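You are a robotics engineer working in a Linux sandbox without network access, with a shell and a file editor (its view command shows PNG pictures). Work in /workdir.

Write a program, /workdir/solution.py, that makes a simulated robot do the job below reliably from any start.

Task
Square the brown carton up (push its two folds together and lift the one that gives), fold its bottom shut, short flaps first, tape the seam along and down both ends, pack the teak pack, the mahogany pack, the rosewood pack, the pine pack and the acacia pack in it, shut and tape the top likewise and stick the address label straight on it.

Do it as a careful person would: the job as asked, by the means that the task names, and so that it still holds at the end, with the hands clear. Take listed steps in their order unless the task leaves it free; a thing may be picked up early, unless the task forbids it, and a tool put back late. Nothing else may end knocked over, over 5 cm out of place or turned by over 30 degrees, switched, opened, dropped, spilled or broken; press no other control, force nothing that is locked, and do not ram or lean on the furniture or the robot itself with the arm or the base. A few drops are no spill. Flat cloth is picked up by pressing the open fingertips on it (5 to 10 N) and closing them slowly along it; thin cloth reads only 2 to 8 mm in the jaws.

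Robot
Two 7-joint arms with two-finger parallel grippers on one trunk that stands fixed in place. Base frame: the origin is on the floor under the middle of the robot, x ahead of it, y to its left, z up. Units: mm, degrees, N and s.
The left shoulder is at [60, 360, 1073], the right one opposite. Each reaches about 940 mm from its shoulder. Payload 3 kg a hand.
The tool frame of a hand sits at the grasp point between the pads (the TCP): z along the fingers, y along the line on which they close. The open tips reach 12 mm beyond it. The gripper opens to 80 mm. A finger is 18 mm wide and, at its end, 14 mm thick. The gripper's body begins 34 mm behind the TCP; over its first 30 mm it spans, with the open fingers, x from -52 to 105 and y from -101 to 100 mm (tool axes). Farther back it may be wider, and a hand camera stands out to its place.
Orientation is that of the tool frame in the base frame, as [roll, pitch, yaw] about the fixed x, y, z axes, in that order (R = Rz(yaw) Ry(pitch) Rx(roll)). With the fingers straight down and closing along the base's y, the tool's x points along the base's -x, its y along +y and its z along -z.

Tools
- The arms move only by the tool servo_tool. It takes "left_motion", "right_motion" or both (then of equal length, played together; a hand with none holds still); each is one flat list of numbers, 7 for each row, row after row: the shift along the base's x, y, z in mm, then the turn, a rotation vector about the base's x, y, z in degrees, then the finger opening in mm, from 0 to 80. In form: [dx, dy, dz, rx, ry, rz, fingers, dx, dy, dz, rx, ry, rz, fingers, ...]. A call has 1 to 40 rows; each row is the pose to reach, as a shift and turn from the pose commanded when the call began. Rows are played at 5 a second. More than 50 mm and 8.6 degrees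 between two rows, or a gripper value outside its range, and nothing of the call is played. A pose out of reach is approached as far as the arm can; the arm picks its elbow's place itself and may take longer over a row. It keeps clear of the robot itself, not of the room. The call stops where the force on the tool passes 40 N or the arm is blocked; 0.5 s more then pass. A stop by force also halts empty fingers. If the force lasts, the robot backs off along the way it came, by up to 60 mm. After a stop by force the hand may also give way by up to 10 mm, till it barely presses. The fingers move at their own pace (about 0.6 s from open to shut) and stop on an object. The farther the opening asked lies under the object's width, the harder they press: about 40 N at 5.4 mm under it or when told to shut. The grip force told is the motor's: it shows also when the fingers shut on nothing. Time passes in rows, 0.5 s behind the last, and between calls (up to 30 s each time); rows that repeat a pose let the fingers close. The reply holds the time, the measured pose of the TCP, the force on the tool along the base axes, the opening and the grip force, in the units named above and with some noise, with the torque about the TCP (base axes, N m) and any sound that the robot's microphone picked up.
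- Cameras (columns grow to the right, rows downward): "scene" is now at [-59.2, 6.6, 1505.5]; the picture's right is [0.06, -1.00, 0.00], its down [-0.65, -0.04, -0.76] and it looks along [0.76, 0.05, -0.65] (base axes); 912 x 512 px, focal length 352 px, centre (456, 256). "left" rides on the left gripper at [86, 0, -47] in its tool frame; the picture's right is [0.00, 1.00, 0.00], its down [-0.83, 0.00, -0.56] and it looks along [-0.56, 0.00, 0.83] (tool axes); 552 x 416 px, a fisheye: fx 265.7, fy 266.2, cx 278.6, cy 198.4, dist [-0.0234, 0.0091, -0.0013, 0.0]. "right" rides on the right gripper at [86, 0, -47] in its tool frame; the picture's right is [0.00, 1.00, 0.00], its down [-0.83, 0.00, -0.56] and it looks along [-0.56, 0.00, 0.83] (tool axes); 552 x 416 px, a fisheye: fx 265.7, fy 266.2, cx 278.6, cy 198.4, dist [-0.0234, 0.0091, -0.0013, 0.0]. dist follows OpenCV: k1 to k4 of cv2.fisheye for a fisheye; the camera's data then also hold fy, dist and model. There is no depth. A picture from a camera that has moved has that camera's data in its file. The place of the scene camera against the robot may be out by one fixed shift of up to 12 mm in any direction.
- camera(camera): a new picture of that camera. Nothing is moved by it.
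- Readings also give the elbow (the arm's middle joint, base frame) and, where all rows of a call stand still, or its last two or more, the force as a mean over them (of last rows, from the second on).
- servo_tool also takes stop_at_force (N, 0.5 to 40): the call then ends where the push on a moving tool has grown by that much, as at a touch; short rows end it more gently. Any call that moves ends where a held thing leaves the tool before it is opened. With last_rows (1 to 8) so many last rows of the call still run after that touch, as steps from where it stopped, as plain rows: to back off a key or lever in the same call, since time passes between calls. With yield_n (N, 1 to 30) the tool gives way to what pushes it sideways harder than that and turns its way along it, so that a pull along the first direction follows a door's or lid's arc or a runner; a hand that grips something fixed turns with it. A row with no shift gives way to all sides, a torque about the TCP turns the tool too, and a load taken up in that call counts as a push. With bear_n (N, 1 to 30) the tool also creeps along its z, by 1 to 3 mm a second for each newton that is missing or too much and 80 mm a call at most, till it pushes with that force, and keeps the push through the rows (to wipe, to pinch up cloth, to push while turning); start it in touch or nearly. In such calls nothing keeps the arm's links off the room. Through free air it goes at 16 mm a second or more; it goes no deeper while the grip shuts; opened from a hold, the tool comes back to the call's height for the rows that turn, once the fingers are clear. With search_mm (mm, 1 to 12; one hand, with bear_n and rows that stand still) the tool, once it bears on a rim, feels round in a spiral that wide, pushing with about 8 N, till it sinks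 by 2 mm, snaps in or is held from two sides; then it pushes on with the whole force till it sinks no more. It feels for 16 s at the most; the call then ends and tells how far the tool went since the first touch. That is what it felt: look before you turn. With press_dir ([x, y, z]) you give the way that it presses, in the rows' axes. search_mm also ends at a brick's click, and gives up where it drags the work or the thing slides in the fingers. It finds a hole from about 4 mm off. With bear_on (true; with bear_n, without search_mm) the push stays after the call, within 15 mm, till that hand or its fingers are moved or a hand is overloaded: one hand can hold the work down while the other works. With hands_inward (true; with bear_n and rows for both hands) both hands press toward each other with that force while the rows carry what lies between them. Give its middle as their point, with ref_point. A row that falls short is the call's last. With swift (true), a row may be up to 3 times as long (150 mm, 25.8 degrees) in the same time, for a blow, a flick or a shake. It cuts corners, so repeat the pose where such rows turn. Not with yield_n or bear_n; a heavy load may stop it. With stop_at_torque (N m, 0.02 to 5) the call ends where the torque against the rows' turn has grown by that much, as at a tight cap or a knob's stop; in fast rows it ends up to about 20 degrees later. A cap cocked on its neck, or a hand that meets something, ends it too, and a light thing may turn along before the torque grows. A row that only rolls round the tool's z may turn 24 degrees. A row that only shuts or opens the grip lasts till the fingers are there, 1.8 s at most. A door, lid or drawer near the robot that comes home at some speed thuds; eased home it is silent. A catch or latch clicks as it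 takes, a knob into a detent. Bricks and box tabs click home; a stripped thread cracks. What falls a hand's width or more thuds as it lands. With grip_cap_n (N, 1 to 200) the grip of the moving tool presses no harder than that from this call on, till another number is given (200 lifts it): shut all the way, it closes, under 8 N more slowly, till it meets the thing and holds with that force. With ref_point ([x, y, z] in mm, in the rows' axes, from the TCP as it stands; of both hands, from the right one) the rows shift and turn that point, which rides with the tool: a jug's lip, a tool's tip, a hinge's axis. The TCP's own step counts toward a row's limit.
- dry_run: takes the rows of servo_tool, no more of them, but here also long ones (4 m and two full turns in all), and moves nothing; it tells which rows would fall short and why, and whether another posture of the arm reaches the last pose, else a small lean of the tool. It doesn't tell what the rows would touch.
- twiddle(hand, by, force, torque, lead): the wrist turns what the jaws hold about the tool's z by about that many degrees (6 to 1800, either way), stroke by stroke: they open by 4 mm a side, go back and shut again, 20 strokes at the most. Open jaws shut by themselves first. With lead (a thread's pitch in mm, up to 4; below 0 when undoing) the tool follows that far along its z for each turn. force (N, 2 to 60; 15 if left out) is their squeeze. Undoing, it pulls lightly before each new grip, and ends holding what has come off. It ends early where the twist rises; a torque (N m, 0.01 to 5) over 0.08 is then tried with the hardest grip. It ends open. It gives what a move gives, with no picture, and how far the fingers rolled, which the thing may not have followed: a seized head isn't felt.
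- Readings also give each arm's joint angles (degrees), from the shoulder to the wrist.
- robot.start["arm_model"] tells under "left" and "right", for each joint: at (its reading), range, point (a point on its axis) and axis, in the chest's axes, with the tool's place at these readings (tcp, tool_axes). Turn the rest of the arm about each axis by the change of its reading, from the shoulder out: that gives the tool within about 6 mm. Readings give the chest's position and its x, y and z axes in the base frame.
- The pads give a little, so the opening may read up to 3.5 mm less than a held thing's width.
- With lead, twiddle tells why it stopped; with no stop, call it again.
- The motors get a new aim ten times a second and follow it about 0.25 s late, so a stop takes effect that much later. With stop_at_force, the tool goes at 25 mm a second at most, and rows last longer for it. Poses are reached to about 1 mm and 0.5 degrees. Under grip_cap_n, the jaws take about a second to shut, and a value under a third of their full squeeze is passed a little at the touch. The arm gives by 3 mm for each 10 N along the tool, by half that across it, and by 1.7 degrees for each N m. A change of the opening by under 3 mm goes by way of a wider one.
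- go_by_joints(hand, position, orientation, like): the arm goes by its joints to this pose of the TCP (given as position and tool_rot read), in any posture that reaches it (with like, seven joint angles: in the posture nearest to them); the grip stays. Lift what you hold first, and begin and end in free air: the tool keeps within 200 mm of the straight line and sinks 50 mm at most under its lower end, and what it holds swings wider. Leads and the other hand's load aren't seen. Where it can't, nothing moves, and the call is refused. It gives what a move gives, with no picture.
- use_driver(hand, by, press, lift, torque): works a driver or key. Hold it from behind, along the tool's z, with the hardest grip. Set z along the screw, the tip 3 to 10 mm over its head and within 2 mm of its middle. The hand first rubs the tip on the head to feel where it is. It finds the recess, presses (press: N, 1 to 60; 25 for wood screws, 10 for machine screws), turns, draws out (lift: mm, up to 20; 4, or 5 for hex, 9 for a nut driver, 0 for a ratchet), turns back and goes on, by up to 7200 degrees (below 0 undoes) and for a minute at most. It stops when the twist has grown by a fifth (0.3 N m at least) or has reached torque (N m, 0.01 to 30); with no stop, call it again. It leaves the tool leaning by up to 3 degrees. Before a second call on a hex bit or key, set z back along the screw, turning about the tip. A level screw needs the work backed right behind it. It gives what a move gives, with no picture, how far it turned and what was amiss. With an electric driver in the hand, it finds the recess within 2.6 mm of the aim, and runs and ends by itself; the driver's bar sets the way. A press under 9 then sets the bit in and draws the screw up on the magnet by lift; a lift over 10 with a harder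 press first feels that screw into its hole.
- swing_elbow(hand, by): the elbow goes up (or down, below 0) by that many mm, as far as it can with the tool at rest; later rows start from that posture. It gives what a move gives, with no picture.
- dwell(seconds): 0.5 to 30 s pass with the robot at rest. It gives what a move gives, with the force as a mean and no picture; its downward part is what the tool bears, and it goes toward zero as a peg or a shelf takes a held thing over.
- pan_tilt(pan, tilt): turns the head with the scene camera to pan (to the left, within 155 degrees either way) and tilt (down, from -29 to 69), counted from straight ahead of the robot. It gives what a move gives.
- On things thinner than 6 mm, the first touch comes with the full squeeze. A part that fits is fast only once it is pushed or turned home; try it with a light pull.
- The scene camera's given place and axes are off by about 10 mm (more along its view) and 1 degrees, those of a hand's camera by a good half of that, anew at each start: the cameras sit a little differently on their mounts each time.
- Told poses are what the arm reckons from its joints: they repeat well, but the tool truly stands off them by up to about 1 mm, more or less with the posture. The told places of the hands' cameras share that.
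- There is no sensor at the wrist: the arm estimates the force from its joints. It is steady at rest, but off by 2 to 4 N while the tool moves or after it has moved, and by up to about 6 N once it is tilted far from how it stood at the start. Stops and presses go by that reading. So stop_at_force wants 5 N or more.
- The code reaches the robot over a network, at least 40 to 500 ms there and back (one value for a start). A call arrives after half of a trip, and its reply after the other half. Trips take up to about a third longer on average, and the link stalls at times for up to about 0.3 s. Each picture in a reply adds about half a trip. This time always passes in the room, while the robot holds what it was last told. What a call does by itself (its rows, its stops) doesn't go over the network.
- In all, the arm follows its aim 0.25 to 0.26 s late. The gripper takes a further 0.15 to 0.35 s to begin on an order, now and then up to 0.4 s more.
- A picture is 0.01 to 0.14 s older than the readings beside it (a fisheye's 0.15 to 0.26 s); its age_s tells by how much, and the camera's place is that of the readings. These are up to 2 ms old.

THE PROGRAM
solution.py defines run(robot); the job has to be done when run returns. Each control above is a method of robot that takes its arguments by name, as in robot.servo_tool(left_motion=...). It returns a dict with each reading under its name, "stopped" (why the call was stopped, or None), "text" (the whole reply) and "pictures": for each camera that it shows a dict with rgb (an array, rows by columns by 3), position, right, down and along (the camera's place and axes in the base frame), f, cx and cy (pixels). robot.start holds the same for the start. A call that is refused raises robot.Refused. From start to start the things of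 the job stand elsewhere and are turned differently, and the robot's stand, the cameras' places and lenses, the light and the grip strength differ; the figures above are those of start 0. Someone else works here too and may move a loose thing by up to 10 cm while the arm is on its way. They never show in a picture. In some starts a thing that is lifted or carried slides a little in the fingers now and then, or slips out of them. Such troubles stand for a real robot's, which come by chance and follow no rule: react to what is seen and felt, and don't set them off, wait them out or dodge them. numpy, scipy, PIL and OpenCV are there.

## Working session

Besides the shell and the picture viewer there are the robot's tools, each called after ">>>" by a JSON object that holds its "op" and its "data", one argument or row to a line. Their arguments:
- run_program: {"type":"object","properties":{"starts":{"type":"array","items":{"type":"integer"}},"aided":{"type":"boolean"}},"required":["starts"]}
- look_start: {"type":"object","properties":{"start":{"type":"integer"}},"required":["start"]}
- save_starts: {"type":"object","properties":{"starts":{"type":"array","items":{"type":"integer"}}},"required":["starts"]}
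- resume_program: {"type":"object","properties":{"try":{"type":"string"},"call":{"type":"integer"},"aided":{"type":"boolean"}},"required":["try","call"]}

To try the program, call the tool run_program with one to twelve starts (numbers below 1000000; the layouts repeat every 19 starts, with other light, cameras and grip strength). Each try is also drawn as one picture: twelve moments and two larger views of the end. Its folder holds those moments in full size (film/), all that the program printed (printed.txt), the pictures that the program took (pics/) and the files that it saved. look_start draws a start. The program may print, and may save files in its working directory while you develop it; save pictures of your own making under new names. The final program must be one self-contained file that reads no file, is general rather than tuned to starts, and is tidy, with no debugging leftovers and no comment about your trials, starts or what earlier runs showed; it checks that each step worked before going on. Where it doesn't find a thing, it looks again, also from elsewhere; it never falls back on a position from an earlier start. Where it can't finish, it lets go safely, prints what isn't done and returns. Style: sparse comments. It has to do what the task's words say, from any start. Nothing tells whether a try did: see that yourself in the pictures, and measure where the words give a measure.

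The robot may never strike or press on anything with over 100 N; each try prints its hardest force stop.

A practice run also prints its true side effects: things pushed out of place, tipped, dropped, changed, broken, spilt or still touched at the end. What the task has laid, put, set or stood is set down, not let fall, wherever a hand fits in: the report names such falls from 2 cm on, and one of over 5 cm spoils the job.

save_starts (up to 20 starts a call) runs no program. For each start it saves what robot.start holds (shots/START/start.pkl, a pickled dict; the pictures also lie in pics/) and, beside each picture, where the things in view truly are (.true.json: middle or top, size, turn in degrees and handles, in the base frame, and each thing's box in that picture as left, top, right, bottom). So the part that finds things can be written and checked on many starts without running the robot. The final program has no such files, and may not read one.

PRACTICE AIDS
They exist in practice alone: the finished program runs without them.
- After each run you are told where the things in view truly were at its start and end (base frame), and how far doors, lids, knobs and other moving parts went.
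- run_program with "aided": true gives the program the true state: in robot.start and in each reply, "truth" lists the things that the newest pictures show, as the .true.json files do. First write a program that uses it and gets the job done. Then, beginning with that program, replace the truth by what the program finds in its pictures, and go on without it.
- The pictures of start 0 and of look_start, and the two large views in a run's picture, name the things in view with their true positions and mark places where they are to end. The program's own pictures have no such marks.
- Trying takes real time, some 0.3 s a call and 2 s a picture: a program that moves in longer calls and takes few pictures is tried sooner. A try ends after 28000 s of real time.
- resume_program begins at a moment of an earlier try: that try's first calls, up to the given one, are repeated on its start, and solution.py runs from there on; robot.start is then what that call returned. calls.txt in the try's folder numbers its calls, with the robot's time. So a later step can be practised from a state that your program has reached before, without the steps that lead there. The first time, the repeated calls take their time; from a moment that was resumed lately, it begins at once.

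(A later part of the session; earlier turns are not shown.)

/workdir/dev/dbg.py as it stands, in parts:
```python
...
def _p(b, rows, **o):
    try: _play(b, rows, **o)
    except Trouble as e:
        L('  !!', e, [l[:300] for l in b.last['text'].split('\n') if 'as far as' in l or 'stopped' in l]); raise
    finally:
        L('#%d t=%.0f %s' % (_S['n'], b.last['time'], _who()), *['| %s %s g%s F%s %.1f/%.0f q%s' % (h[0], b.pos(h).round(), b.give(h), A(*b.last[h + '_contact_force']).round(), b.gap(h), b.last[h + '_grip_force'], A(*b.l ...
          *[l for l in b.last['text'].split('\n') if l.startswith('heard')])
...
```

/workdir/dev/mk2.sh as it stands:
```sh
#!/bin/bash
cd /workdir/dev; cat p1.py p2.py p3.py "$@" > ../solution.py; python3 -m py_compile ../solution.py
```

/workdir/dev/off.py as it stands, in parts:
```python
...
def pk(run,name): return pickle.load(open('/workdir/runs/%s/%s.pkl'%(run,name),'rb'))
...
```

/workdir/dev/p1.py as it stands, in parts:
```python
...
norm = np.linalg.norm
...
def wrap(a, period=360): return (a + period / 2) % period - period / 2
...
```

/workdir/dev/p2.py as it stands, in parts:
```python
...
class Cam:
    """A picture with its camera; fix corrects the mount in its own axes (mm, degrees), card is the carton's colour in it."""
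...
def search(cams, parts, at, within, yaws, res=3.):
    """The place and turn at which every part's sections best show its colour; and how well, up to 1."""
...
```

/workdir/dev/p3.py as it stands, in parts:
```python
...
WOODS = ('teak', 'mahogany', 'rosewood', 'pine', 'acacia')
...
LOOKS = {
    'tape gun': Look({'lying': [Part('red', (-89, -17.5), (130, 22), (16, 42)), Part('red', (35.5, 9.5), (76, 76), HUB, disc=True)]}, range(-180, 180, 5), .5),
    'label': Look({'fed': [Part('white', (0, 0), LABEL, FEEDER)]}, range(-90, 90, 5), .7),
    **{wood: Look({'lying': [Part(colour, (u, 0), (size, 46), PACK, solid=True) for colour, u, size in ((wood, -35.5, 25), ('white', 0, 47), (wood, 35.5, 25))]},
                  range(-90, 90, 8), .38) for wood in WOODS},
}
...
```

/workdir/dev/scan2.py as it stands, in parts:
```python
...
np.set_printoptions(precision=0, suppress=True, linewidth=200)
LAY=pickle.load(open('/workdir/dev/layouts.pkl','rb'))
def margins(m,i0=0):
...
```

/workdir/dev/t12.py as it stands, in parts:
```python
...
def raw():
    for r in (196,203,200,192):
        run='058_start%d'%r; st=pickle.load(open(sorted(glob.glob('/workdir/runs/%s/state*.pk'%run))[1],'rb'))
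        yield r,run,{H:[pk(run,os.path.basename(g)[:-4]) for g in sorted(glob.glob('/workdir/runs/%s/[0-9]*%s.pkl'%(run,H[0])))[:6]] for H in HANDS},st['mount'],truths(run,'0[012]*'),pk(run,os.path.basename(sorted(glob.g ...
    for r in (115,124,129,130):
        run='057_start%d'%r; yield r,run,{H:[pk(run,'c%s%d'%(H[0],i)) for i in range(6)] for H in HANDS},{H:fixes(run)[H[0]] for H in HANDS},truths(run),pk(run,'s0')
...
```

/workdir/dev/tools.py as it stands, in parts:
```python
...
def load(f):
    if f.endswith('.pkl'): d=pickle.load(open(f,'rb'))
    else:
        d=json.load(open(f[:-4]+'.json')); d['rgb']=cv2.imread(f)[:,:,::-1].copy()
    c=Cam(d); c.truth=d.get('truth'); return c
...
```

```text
truly, at the start (base frame, mm): brown carton middle [677.0, -6.0, 742.0], turned -92.0 degrees; teak pack middle [602.0, 220.0, 754.0], turned -108.0 degrees; brown carton inside top [632.0, -4.0, 828.0], turned -92.0 degrees; mahogany pack middle [740.0, 256.0, 754.0], turned -113.0 degrees; rosewood pack middle [925.0, 171.0, 754.0], turned 72.0 degrees; pine pack middle [873.0, 297.0, 754.0], turned -81.0 degrees; acacia pack middle [746.0, 436.0, 754.0], turned 116.0 degrees; address label middle [694.0, -554.0, 815.0], turned -109.0 degrees; brown carton back wall middle [672.0, -175.0, 752.0], turned to 178.0 degrees (shut 90.0, open 0.0); brown carton back bottom flap middle [578.0, -172.0, 752.0], turned to 0.0 degrees (shut 90.0, open 0.0); brown carton right bottom flap middle [581.0, -208.0, 745.0], turned to -0.0 degrees (shut 90.0, open 0.0); brown carton back top flap middle [766.0, -178.0, 752.0], turned to 0.0 degrees (shut 90.0, open 0.0); red tape gun middle [782.0, -407.0, 769.0], turned 0.0 degrees; brown carton front bottom flap middle [583.0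, -3.0, 742.0], turned to 0.0 degrees (shut 90.0, open 0.0); brown carton left wall middle [678.0, 30.0, 749.0], turned to 2.0 degrees (shut 90.0, open 0.0); brown carton front top flap middle [771.0, -8.0, 742.0], turned to 0.0 degrees (shut 90.0, open 0.0)
truly, at the end (base frame, mm): teak pack middle [602.0, 220.0, 754.0], turned -108.0 degrees; brown carton inside top [632.0, -4.0, 828.0], turned -92.0 degrees; mahogany pack middle [740.0, 256.0, 754.0], turned -113.0 degrees; rosewood pack middle [925.0, 171.0, 754.0], turned 72.0 degrees; pine pack middle [873.0, 297.0, 754.0], turned -81.0 degrees; acacia pack middle [746.0, 436.0, 754.0], turned 116.0 degrees; address label middle [694.0, -554.0, 815.0], turned -109.0 degrees; brown carton left bottom flap middle [588.0, 32.0, 749.0], turned to 0.0 degrees (shut 90.0, open 0.0); brown carton back bottom flap middle [578.0, -172.0, 752.0], turned to 0.0 degrees (shut 90.0, open 0.0); brown carton left wall middle [678.0, 30.0, 749.0], turned to 2.0 degrees (shut 90.0, open 0.0); brown carton front bottom flap middle [583.0, -3.0, 742.0], turned to 0.0 degrees (shut 90.0, open 0.0); brown carton back wall middle [672.0, -175.0, 752.0], turned to 178.0 degrees (shut 90.0, open 0.0); brown carton left top flap middle [768.0, 27.0, 749.0], turned to 0.0 degrees (shut 90.0, open 0.0); brown carton back top flap middle [766.0, -178.0, 752.0], turned to 0.0 degrees (shut 90.0, open 0.0); brown carton front top flap middle [771.0, -8.0, 742.0], turned to 0.0 degrees (shut 90.0, open 0.0); red tape gun middle [782.0, -407.0, 769.0], turned 0.0 degrees
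truly, parts that move: brown carton back wall turns from 90 (shut) to 0 (open) degrees: 178 at the start, 178 to 178 on the way, 178 at the end; brown carton back bottom flap turns from 90 (shut) to 0 (open) degrees: 0 at the start, 0 to 0 on the way, 0 at the end; brown carton right bottom flap turns from 90 (shut) to 0 (open) degrees: -0 at the start, -0 to -0 on the way, -0 at the end; brown carton back top flap turns from 90 (shut) to 0 (open) degrees: 0 at the start, 0 to 0 on the way, 0 at the end; brown carton front bottom flap turns from 90 (shut) to 0 (open) degrees: 0 at the start, 0 to 0 on the way, 0 at the end; brown carton left wall turns from 90 (shut) to 0 (open) degrees: 2 at the start, 2 to 2 on the way, 2 at the end; brown carton front top flap turns from 90 (shut) to 0 (open) degrees: 0 at the start, 0 to 0 on the way, 0 at the end; brown carton left top flap turns from 90 (shut) to 0 (open) degrees: 0 at the start, 0 to 0 on the way, 0 at the end
The carton is packed, taped and labelled.

start 319: the program ran to its end; ended at 40 s after 28 calls; force stops 0; side effects: none; picture: runs/061_start319/film.png
truly, at the start (base frame, mm): brown carton middle [667.0, 157.0, 742.0], turned -83.0 degrees; teak pack middle [632.0, 587.0, 754.0], turned -43.0 degrees; brown carton inside top [623.0, 152.0, 828.0], turned -83.0 degrees; mahogany pack middle [608.0, 383.0, 754.0], turned 141.0 degrees; rosewood pack middle [722.0, 421.0, 754.0], turned 78.0 degrees; pine pack middle [825.0, 380.0, 754.0], turned -109.0 degrees; acacia pack middle [893.0, 241.0, 754.0], turned -54.0 degrees; address label middle [661.0, -381.0, 815.0], turned -128.0 degrees; brown carton back bottom flap middle [595.0, -23.0, 752.0], turned to 0.0 degrees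 (shut 90.0, open 0.0); brown carton back wall middle [688.0, -11.0, 752.0], turned to 178.0 degrees (shut 90.0, open 0.0); brown carton front bottom flap middle [574.0, 146.0, 742.0], turned to 0.0 degrees (shut 90.0, open 0.0); brown carton back top flap middle [781.0, 0.0, 752.0], turned to 0.0 degrees (shut 90.0, open 0.0); brown carton left bottom flap middle [574.0, 181.0, 749.0], turned to 0.0 degrees (shut 90.0, open 0.0); brown carton left wall middle [663.0, 192.0, 749.0], turned to 2.0 degrees (shut 90.0, open 0.0); brown carton front top flap middle [760.0, 169.0, 742.0], turned to 0.0 degrees (shut 90.0, open 0.0); brown carton left top flap middle [752.0, 203.0, 749.0], turned to 0.0 degrees (shut 90.0, open 0.0)
truly, at the end (base frame, mm): brown carton middle [667.0, 157.0, 742.0], turned -83.0 degrees; teak pack middle [632.0, 587.0, 754.0], turned -43.0 degrees; brown carton inside top [623.0, 152.0, 828.0], turned -83.0 degrees; mahogany pack middle [608.0, 383.0, 754.0], turned 141.0 degrees; rosewood pack middle [722.0, 421.0, 754.0], turned 78.0 degrees; pine pack middle [825.0, 380.0, 754.0], turned -109.0 degrees; acacia pack middle [893.0, 241.0, 754.0], turned -54.0 degrees; address label middle [661.0, -381.0, 815.0], turned -128.0 degrees; brown carton left bottom flap middle [574.0, 181.0, 749.0], turned to 0.0 degrees (shut 90.0, open 0.0); brown carton back bottom flap middle [595.0, -23.0, 752.0], turned to 0.0 degrees (shut 90.0, open 0.0); brown carton left wall middle [663.0, 192.0, 749.0], turned to 2.0 degrees (shut 90.0, open 0.0); brown carton front bottom flap middle [574.0, 146.0, 742.0], turned to 0.0 degrees (shut 90.0, open 0.0); brown carton back wall middle [688.0, -11.0, 752.0], turned to 178.0 degrees (shut 90.0, open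 0.0); brown carton left top flap middle [752.0, 203.0, 749.0], turned to 0.0 degrees (shut 90.0, open 0.0); brown carton front top flap middle [760.0, 169.0, 742.0], turned to 0.0 degrees (shut 90.0, open 0.0); brown carton back top flap middle [781.0, 0.0, 752.0], turned to 0.0 degrees (shut 90.0, open 0.0)
truly, parts that move: brown carton back bottom flap turns from 90 (shut) to 0 (open) degrees: 0 at the start, 0 to 0 on the way, 0 at the end; brown carton back wall turns from 90 (shut) to 0 (open) degrees: 178 at the start, 178 to 178 on the way, 178 at the end; brown carton front bottom flap turns from 90 (shut) to 0 (open) degrees: 0 at the start, 0 to 0 on the way, 0 at the end; brown carton back top flap turns from 90 (shut) to 0 (open) degrees: 0 at the start, 0 to 0 on the way, 0 at the end; brown carton left bottom flap turns from 90 (shut) to 0 (open) degrees: 0 at the start, 0 to 0 on the way, 0 at the end; brown carton left wall turns from 90 (shut) to 0 (open) degrees: 2 at the start, 2 to 2 on the way, 2 at the end; brown carton front top flap turns from 90 (shut) to 0 (open) degrees: 0 at the start, 0 to 0 on the way, 0 at the end; brown carton left top flap turns from 90 (shut) to 0 (open) degrees: 0 at the start, 0 to 0 on the way, 0 at the end
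The carton is packed, taped and labelled.

start 320: the program ran to its end; ended at 37 s after 28 calls; force stops 0; side effects: none; picture: runs/061_start320/film.png
truly, at the start (base frame, mm): brown carton middle [678.0, 31.0, 742.0], turned -99.0 degrees; teak pack middle [574.0, 236.0, 754.0], turned 117.0 degrees; brown carton inside top [634.0, 38.0, 828.0], turned -99.0 degrees; mahogany pack middle [697.0, 392.0, 754.0], turned 100.0 degrees; rosewood pack middle [833.0, 373.0, 754.0], turned -97.0 degrees; pine pack middle [895.0, 67.0, 754.0], turned 66.0 degrees; acacia pack middle [685.0, 233.0, 754.0], turned -108.0 degrees; address label middle [848.0, -537.0, 815.0], turned -100.0 degrees; brown carton back wall middle [651.0, -137.0, 752.0], turned to 178.0 degrees (shut 90.0, open 0.0); brown carton back top flap middle [744.0, -151.0, 752.0], turned to 0.0 degrees (shut 90.0, open 0.0); brown carton back bottom flap middle [559.0, -122.0, 752.0], turned to 0.0 degrees (shut 90.0, open 0.0); brown carton right bottom flap middle [557.0, -157.0, 745.0], turned to -0.0 degrees (shut 90.0, open 0.0); brown carton front top flap middle [771.0, 16.0, 742.0], turned to 0.0 degrees (shut 90.0, open 0.0); red tape gun middle [746.0, -345.0, 769.0], turned -10.0 degrees; brown carton left wall middle [684.0, 66.0, 749.0], turned to 2.0 degrees (shut 90.0, open 0.0); brown carton front bottom flap middle [585.0, 46.0, 742.0], turned to 0.0 degrees (shut 90.0, open 0.0)
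truly, at the end (base frame, mm): teak pack middle [574.0, 236.0, 754.0], turned 117.0 degrees; brown carton inside top [634.0, 38.0, 828.0], turned -99.0 degrees; mahogany pack middle [697.0, 392.0, 754.0], turned 100.0 degrees; rosewood pack middle [833.0, 373.0, 754.0], turned -97.0 degrees; pine pack middle [895.0, 67.0, 754.0], turned 66.0 degrees; acacia pack middle [685.0, 233.0, 754.0], turned -108.0 degrees; address label middle [848.0, -537.0, 815.0], turned -100.0 degrees; brown carton left bottom flap middle [595.0, 80.0, 749.0], turned to 0.0 degrees (shut 90.0, open 0.0); brown carton right bottom flap middle [557.0, -157.0, 745.0], turned to -0.0 degrees (shut 90.0, open 0.0); brown carton back bottom flap middle [559.0, -122.0, 752.0], turned to 0.0 degrees (shut 90.0, open 0.0); brown carton front bottom flap middle [585.0, 46.0, 742.0], turned to 0.0 degrees (shut 90.0, open 0.0); brown carton back wall middle [651.0, -137.0, 752.0], turned to 178.0 degrees (shut 90.0, open 0.0); brown carton left wall middle [684.0, 66.0, 749.0], turned to 2.0 degrees (shut 90.0, open 0.0); brown carton back top flap middle [744.0, -151.0, 752.0], turned to 0.0 degrees (shut 90.0, open 0.0); red tape gun middle [746.0, -345.0, 769.0], turned -10.0 degrees; brown carton left top flap middle [772.0, 52.0, 749.0], turned to 0.0 degrees (shut 90.0, open 0.0)
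truly, parts that move: brown carton back wall turns from 90 (shut) to 0 (open) degrees: 178 at the start, 178 to 178 on the way, 178 at the end; brown carton back top flap turns from 90 (shut) to 0 (open) degrees: 0 at the start, 0 to 0 on the way, 0 at the end; brown carton back bottom flap turns from 90 (shut) to 0 (open) degrees: 0 at the start, 0 to 0 on the way, 0 at the end; brown carton right bottom flap turns from 90 (shut) to 0 (open) degrees: -0 at the start, -0 to -0 on the way, -0 at the end; brown carton front top flap turns from 90 (shut) to 0 (open) degrees: 0 at the start, 0 to 0 on the way, 0 at the end; brown carton left wall turns from 90 (shut) to 0 (open) degrees: 2 at the start, 2 to 2 on the way, 2 at the end; brown carton front bottom flap turns from 90 (shut) to 0 (open) degrees: 0 at the start, 0 to 0 on the way, 0 at the end; brown carton left top flap turns from 90 (shut) to 0 (open) degrees: 0 at the start, 0 to 0 on the way, 0 at the end
The carton is packed, taped and labelled.
```

```bash
cd /workdir/runs; ls -d 06[1-9]*; ls -l --time-style=full-iso 061*/log.txt 061*/state000.pk | awk '{print $7, $9}' | cut -c1-8,19-
```

```text
061_start304
061_start305
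061_start307
061_start308
061_start309
061_start311
061_start312
061_start315
061_start316
061_start318
061_start319
061_start320
01:08:23 061_start304/log.txt
01:07:06 061_start304/state000.pk
01:09:06 061_start305/log.txt
01:07:40 061_start305/state000.pk
01:08:50 061_start307/log.txt
01:07:48 061_start307/state000.pk
01:07:59 061_start308/log.txt
01:06:25 061_start308/state000.pk
01:07:53 061_start309/log.txt
01:06:26 061_start309/state000.pk
01:08:36 061_start311/log.txt
01:07:02 061_start311/state000.pk
01:08:35 061_start312/log.txt
01:07:06 061_start312/state000.pk
01:09:07 061_start315/log.txt
01:07:48 061_start315/state000.pk
01:09:04 061_start316/log.txt
01:07:48 061_start316/state000.pk
01:08:30 061_start318/log.txt
01:07:06 061_start318/state000.pk
01:08:00 061_start319/log.txt
01:06:25 061_start319/state000.pk
01:07:54 061_start320/log.txt
01:06:24 061_start320/state000.pk
```

```bash
cd /workdir/dev; cat > t15.py <<'E'
exec(open('off.py').read())
LAY=pickle.load(open('layouts.pkl','rb'))
for d in sorted(glob.glob('/workdir/runs/061*')):
    run=os.path.basename(d); n=int(run[9:]); st=pickle.load(open(sorted(glob.glob(d+'/state*.pk'))[-1],'rb'))
    out=[]
    for k,(at,yaw) in st['job']['seen'].items():
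        t=LAY[n%19].get(k)
        if t is not None: out.append('%s %.1f/%.0f'%(k[:2],norm((at-t[0])[:2]),abs(wrap(yaw-t[1],180))))
    sc={}
    for l in open(d+'/log.txt'):
        if l.startswith('  find') and 'NONE' not in l:
            w=l.split(); sc.setdefault(w[1][:2],[]).append(w[w.index('score')+1][1:])
    print(n,' '.join(out),'|',' '.join(k+':'+''.join(v) for k,v in sc.items() if k in('la','pi','ac','ro','ma')), 'TROUBLE' if 'TROUBLE' in open(d+'/log.txt').read() else '')
E
python3 t15.py
```

```text
304 la 1.8/0 te 0.7/1 ma 0.9/0 ro 0.9/0 pi 0.8/0 ac 0.2/0 | la:.89 ma:.83 ro:.75 pi:.60 ac:.71 
305 ta 0.3/1 la 1.4/0 te 0.9/0 ma 1.9/0 ro 1.5/1 pi 3.2/0 ac 1.6/0 | la:.82 ma:.83 ro:.81 pi:.58 ac:.73 
307 ta 9.6/0 la 1.2/0 te 1.1/0 ma 0.9/0 ro 0.9/1 pi 1.2/1 ac 1.0/0 | la:.91 ma:.81 ro:.71 pi:.62 ac:.83 
308 la 1.6/0 te 0.7/0 ma 0.8/0 ro 1.2/2 pi 0.6/0 ac 1.2/0 | la:.79 ma:.84 ro:.81 pi:.64 ac:.82 
309 ta 13.2/0 la 1.4/0 te 0.3/0 ma 1.4/2 ro 0.9/0 pi 1.6/0 ac 0.8/0 | la:.95 ma:.85 ro:.80 pi:.57 ac:.76 
311 ta 0.8/0 la 1.1/0 te 0.9/0 ma 0.7/0 ro 0.6/2 pi 1.5/0 ac 0.6/1 | la:.86 ma:.79 ro:.75 pi:.67 ac:.78 
312 ta 9.7/1 la 0.5/0 te 0.4/0 ma 0.8/1 ro 0.3/1 pi 0.6/0 ac 0.7/1 | la:.78 ma:.72 ro:.72 pi:.72 ac:.81 
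315 ta 1.6/0 la 1.5/0 te 2.5/0 ma 0.6/0 ro 0.7/1 pi 4.1/1 ac 1.8/1 | la:.71 ma:.84 ro:.83 pi:.62.59 ac:.65 
316 la 1.7/0 te 0.5/1 ma 1.4/0 ro 2.7/0 pi 1.7/1 ac 1.6/0 | la:.81 ma:.76 ro:.71 pi:.61 ac:.74 
318 ta 8.4/0 la 0.9/0 te 0.7/1 ma 0.4/1 ro 1.1/2 pi 1.2/1 ac 0.4/1 | la:.90 ma:.80 ro:.71 pi:.66 ac:.72 
319 ta 0.7/0 la 1.1/0 te 1.1/0 ma 0.8/0 ro 0.5/1 pi 1.0/0 ac 1.2/0 | la:.85 ma:.85 ro:.84 pi:.66 ac:.67 
320 ta 2.1/0 la 2.5/0 te 1.0/1 ma 0.5/0 ro 1.3/0 pi 1.3/1 ac 0.3/0 | la:.87 ma:.80 ro:.72 pi:.69 ac:.84 
```

```bash
cd /workdir/dev; python3 - <<'E'
import pickle, numpy as np
L=pickle.load(open('layouts.pkl','rb'))
for n,(x,y,a) in {0:(739,-276,-7),3:(767,-266,7),4:(814,-336,2),5:(744,-313,5),7:(764,-197,-3),11:(749,-463,2),12:(810,-288,-5),14:(782,-407,0),16:(746,-345,-10)}.items(): L[n]['tape gun']=(np.array([x,y,740.]),float(a))
pickle.dump(L,open('layouts.pkl','wb'))
E
sed -i 's/range(-90, 90, 5), .7),/range(-90, 90, 5), .62),/' p3.py
cat > t16.py <<'E'
exec(open('off.py').read())
import sys
LAY=pickle.load(open('layouts.pkl','rb'))
for d in sorted(glob.glob('/workdir/runs/06[01]*'))[int(sys.argv[1])::2]:
    run=os.path.basename(d); n=int(run[9:]); st=pickle.load(open(sorted(glob.glob(d+'/state*.pk'))[1],'rb'))
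    names=sorted(os.path.basename(g)[:-4] for g in glob.glob(d+'/[0-9]*l.pkl'))[:6]
    cams=[Cam(pk(run,x),st['mount']['left'],st['card']['left']) for x in names]
    out=[]
    for w in WOODS:
        sc={v:search(cams,LOOKS[w].shapes['lying'],LAY[n%19][v][0],6,[LAY[n%19][v][1]])[0] for v in WOODS}
        o=max((s,v) for v,s in sc.items() if v!=w)
        out.append('%s %.2f/%s %.2f'%(w[:2],sc[w],o[1][:2],o[0]))
    print(n,'; '.join(out))
E
(python3 t16.py 0 > s1.txt & python3 t16.py 1 > s2.txt; wait); cat s1.txt s2.txt
```

```text
218 te 0.81/ac 0.18; ma 0.87/te 0.16; ro 0.75/ma 0.15; pi 0.56/ac 0.23; ac 0.78/pi 0.26
222 te 0.82/ac 0.19; ma 0.73/te 0.17; ro 0.84/ac 0.14; pi 0.60/ac 0.25; ac 0.80/pi 0.23
304 te 0.77/ac 0.17; ma 0.85/te 0.16; ro 0.75/ma 0.15; pi 0.59/ac 0.18; ac 0.70/pi 0.29
307 te 0.83/ac 0.18; ma 0.81/te 0.17; ro 0.70/te 0.14; pi 0.62/ac 0.21; ac 0.81/pi 0.29
309 te 0.81/ac 0.18; ma 0.87/te 0.17; ro 0.81/te 0.14; pi 0.58/ac 0.20; ac 0.77/pi 0.32
312 te 0.73/ac 0.18; ma 0.72/te 0.15; ro 0.72/ma 0.14; pi 0.75/ac 0.22; ac 0.81/pi 0.32
316 te 0.80/ac 0.19; ma 0.77/te 0.17; ro 0.70/te 0.13; pi 0.61/ac 0.20; ac 0.75/pi 0.31
319 te 0.75/ac 0.16; ma 0.88/te 0.15; ro 0.83/ma 0.15; pi 0.67/ac 0.21; ac 0.68/pi 0.31
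219 te 0.82/ac 0.20; ma 0.73/te 0.17; ro 0.73/ac 0.14; pi 0.67/ac 0.22; ac 0.82/pi 0.26
226 te 0.84/ac 0.19; ma 0.73/te 0.17; ro 0.78/ma 0.14; pi 0.54/ac 0.24; ac 0.79/pi 0.27
305 te 0.80/ac 0.18; ma 0.84/te 0.16; ro 0.83/ma 0.14; pi 0.58/ac 0.22; ac 0.73/pi 0.30
308 te 0.77/ac 0.18; ma 0.86/te 0.16; ro 0.80/te 0.13; pi 0.64/ac 0.21; ac 0.81/pi 0.26
311 te 0.83/ac 0.20; ma 0.79/te 0.17; ro 0.71/ac 0.14; pi 0.67/ac 0.22; ac 0.79/pi 0.33
315 te 0.67/ma 0.16; ma 0.85/ro 0.16; ro 0.82/ma 0.14; pi 0.62/ac 0.17; ac 0.67/pi 0.21
318 te 0.82/ac 0.16; ma 0.81/te 0.17; ro 0.73/te 0.15; pi 0.64/ac 0.18; ac 0.72/pi 0.30
320 te 0.77/ac 0.19; ma 0.82/te 0.16; ro 0.70/ac 0.14; pi 0.67/ac 0.24; ac 0.85/pi 0.28
```

```bash
cd /workdir/dev; sed -i 's/range(-90, 90, 8), .38)/range(-90, 90, 8), .4)/' p3.py; ./mk2.sh dbg.py; cp p3.py p3.r062
```

```text
(no output)
```

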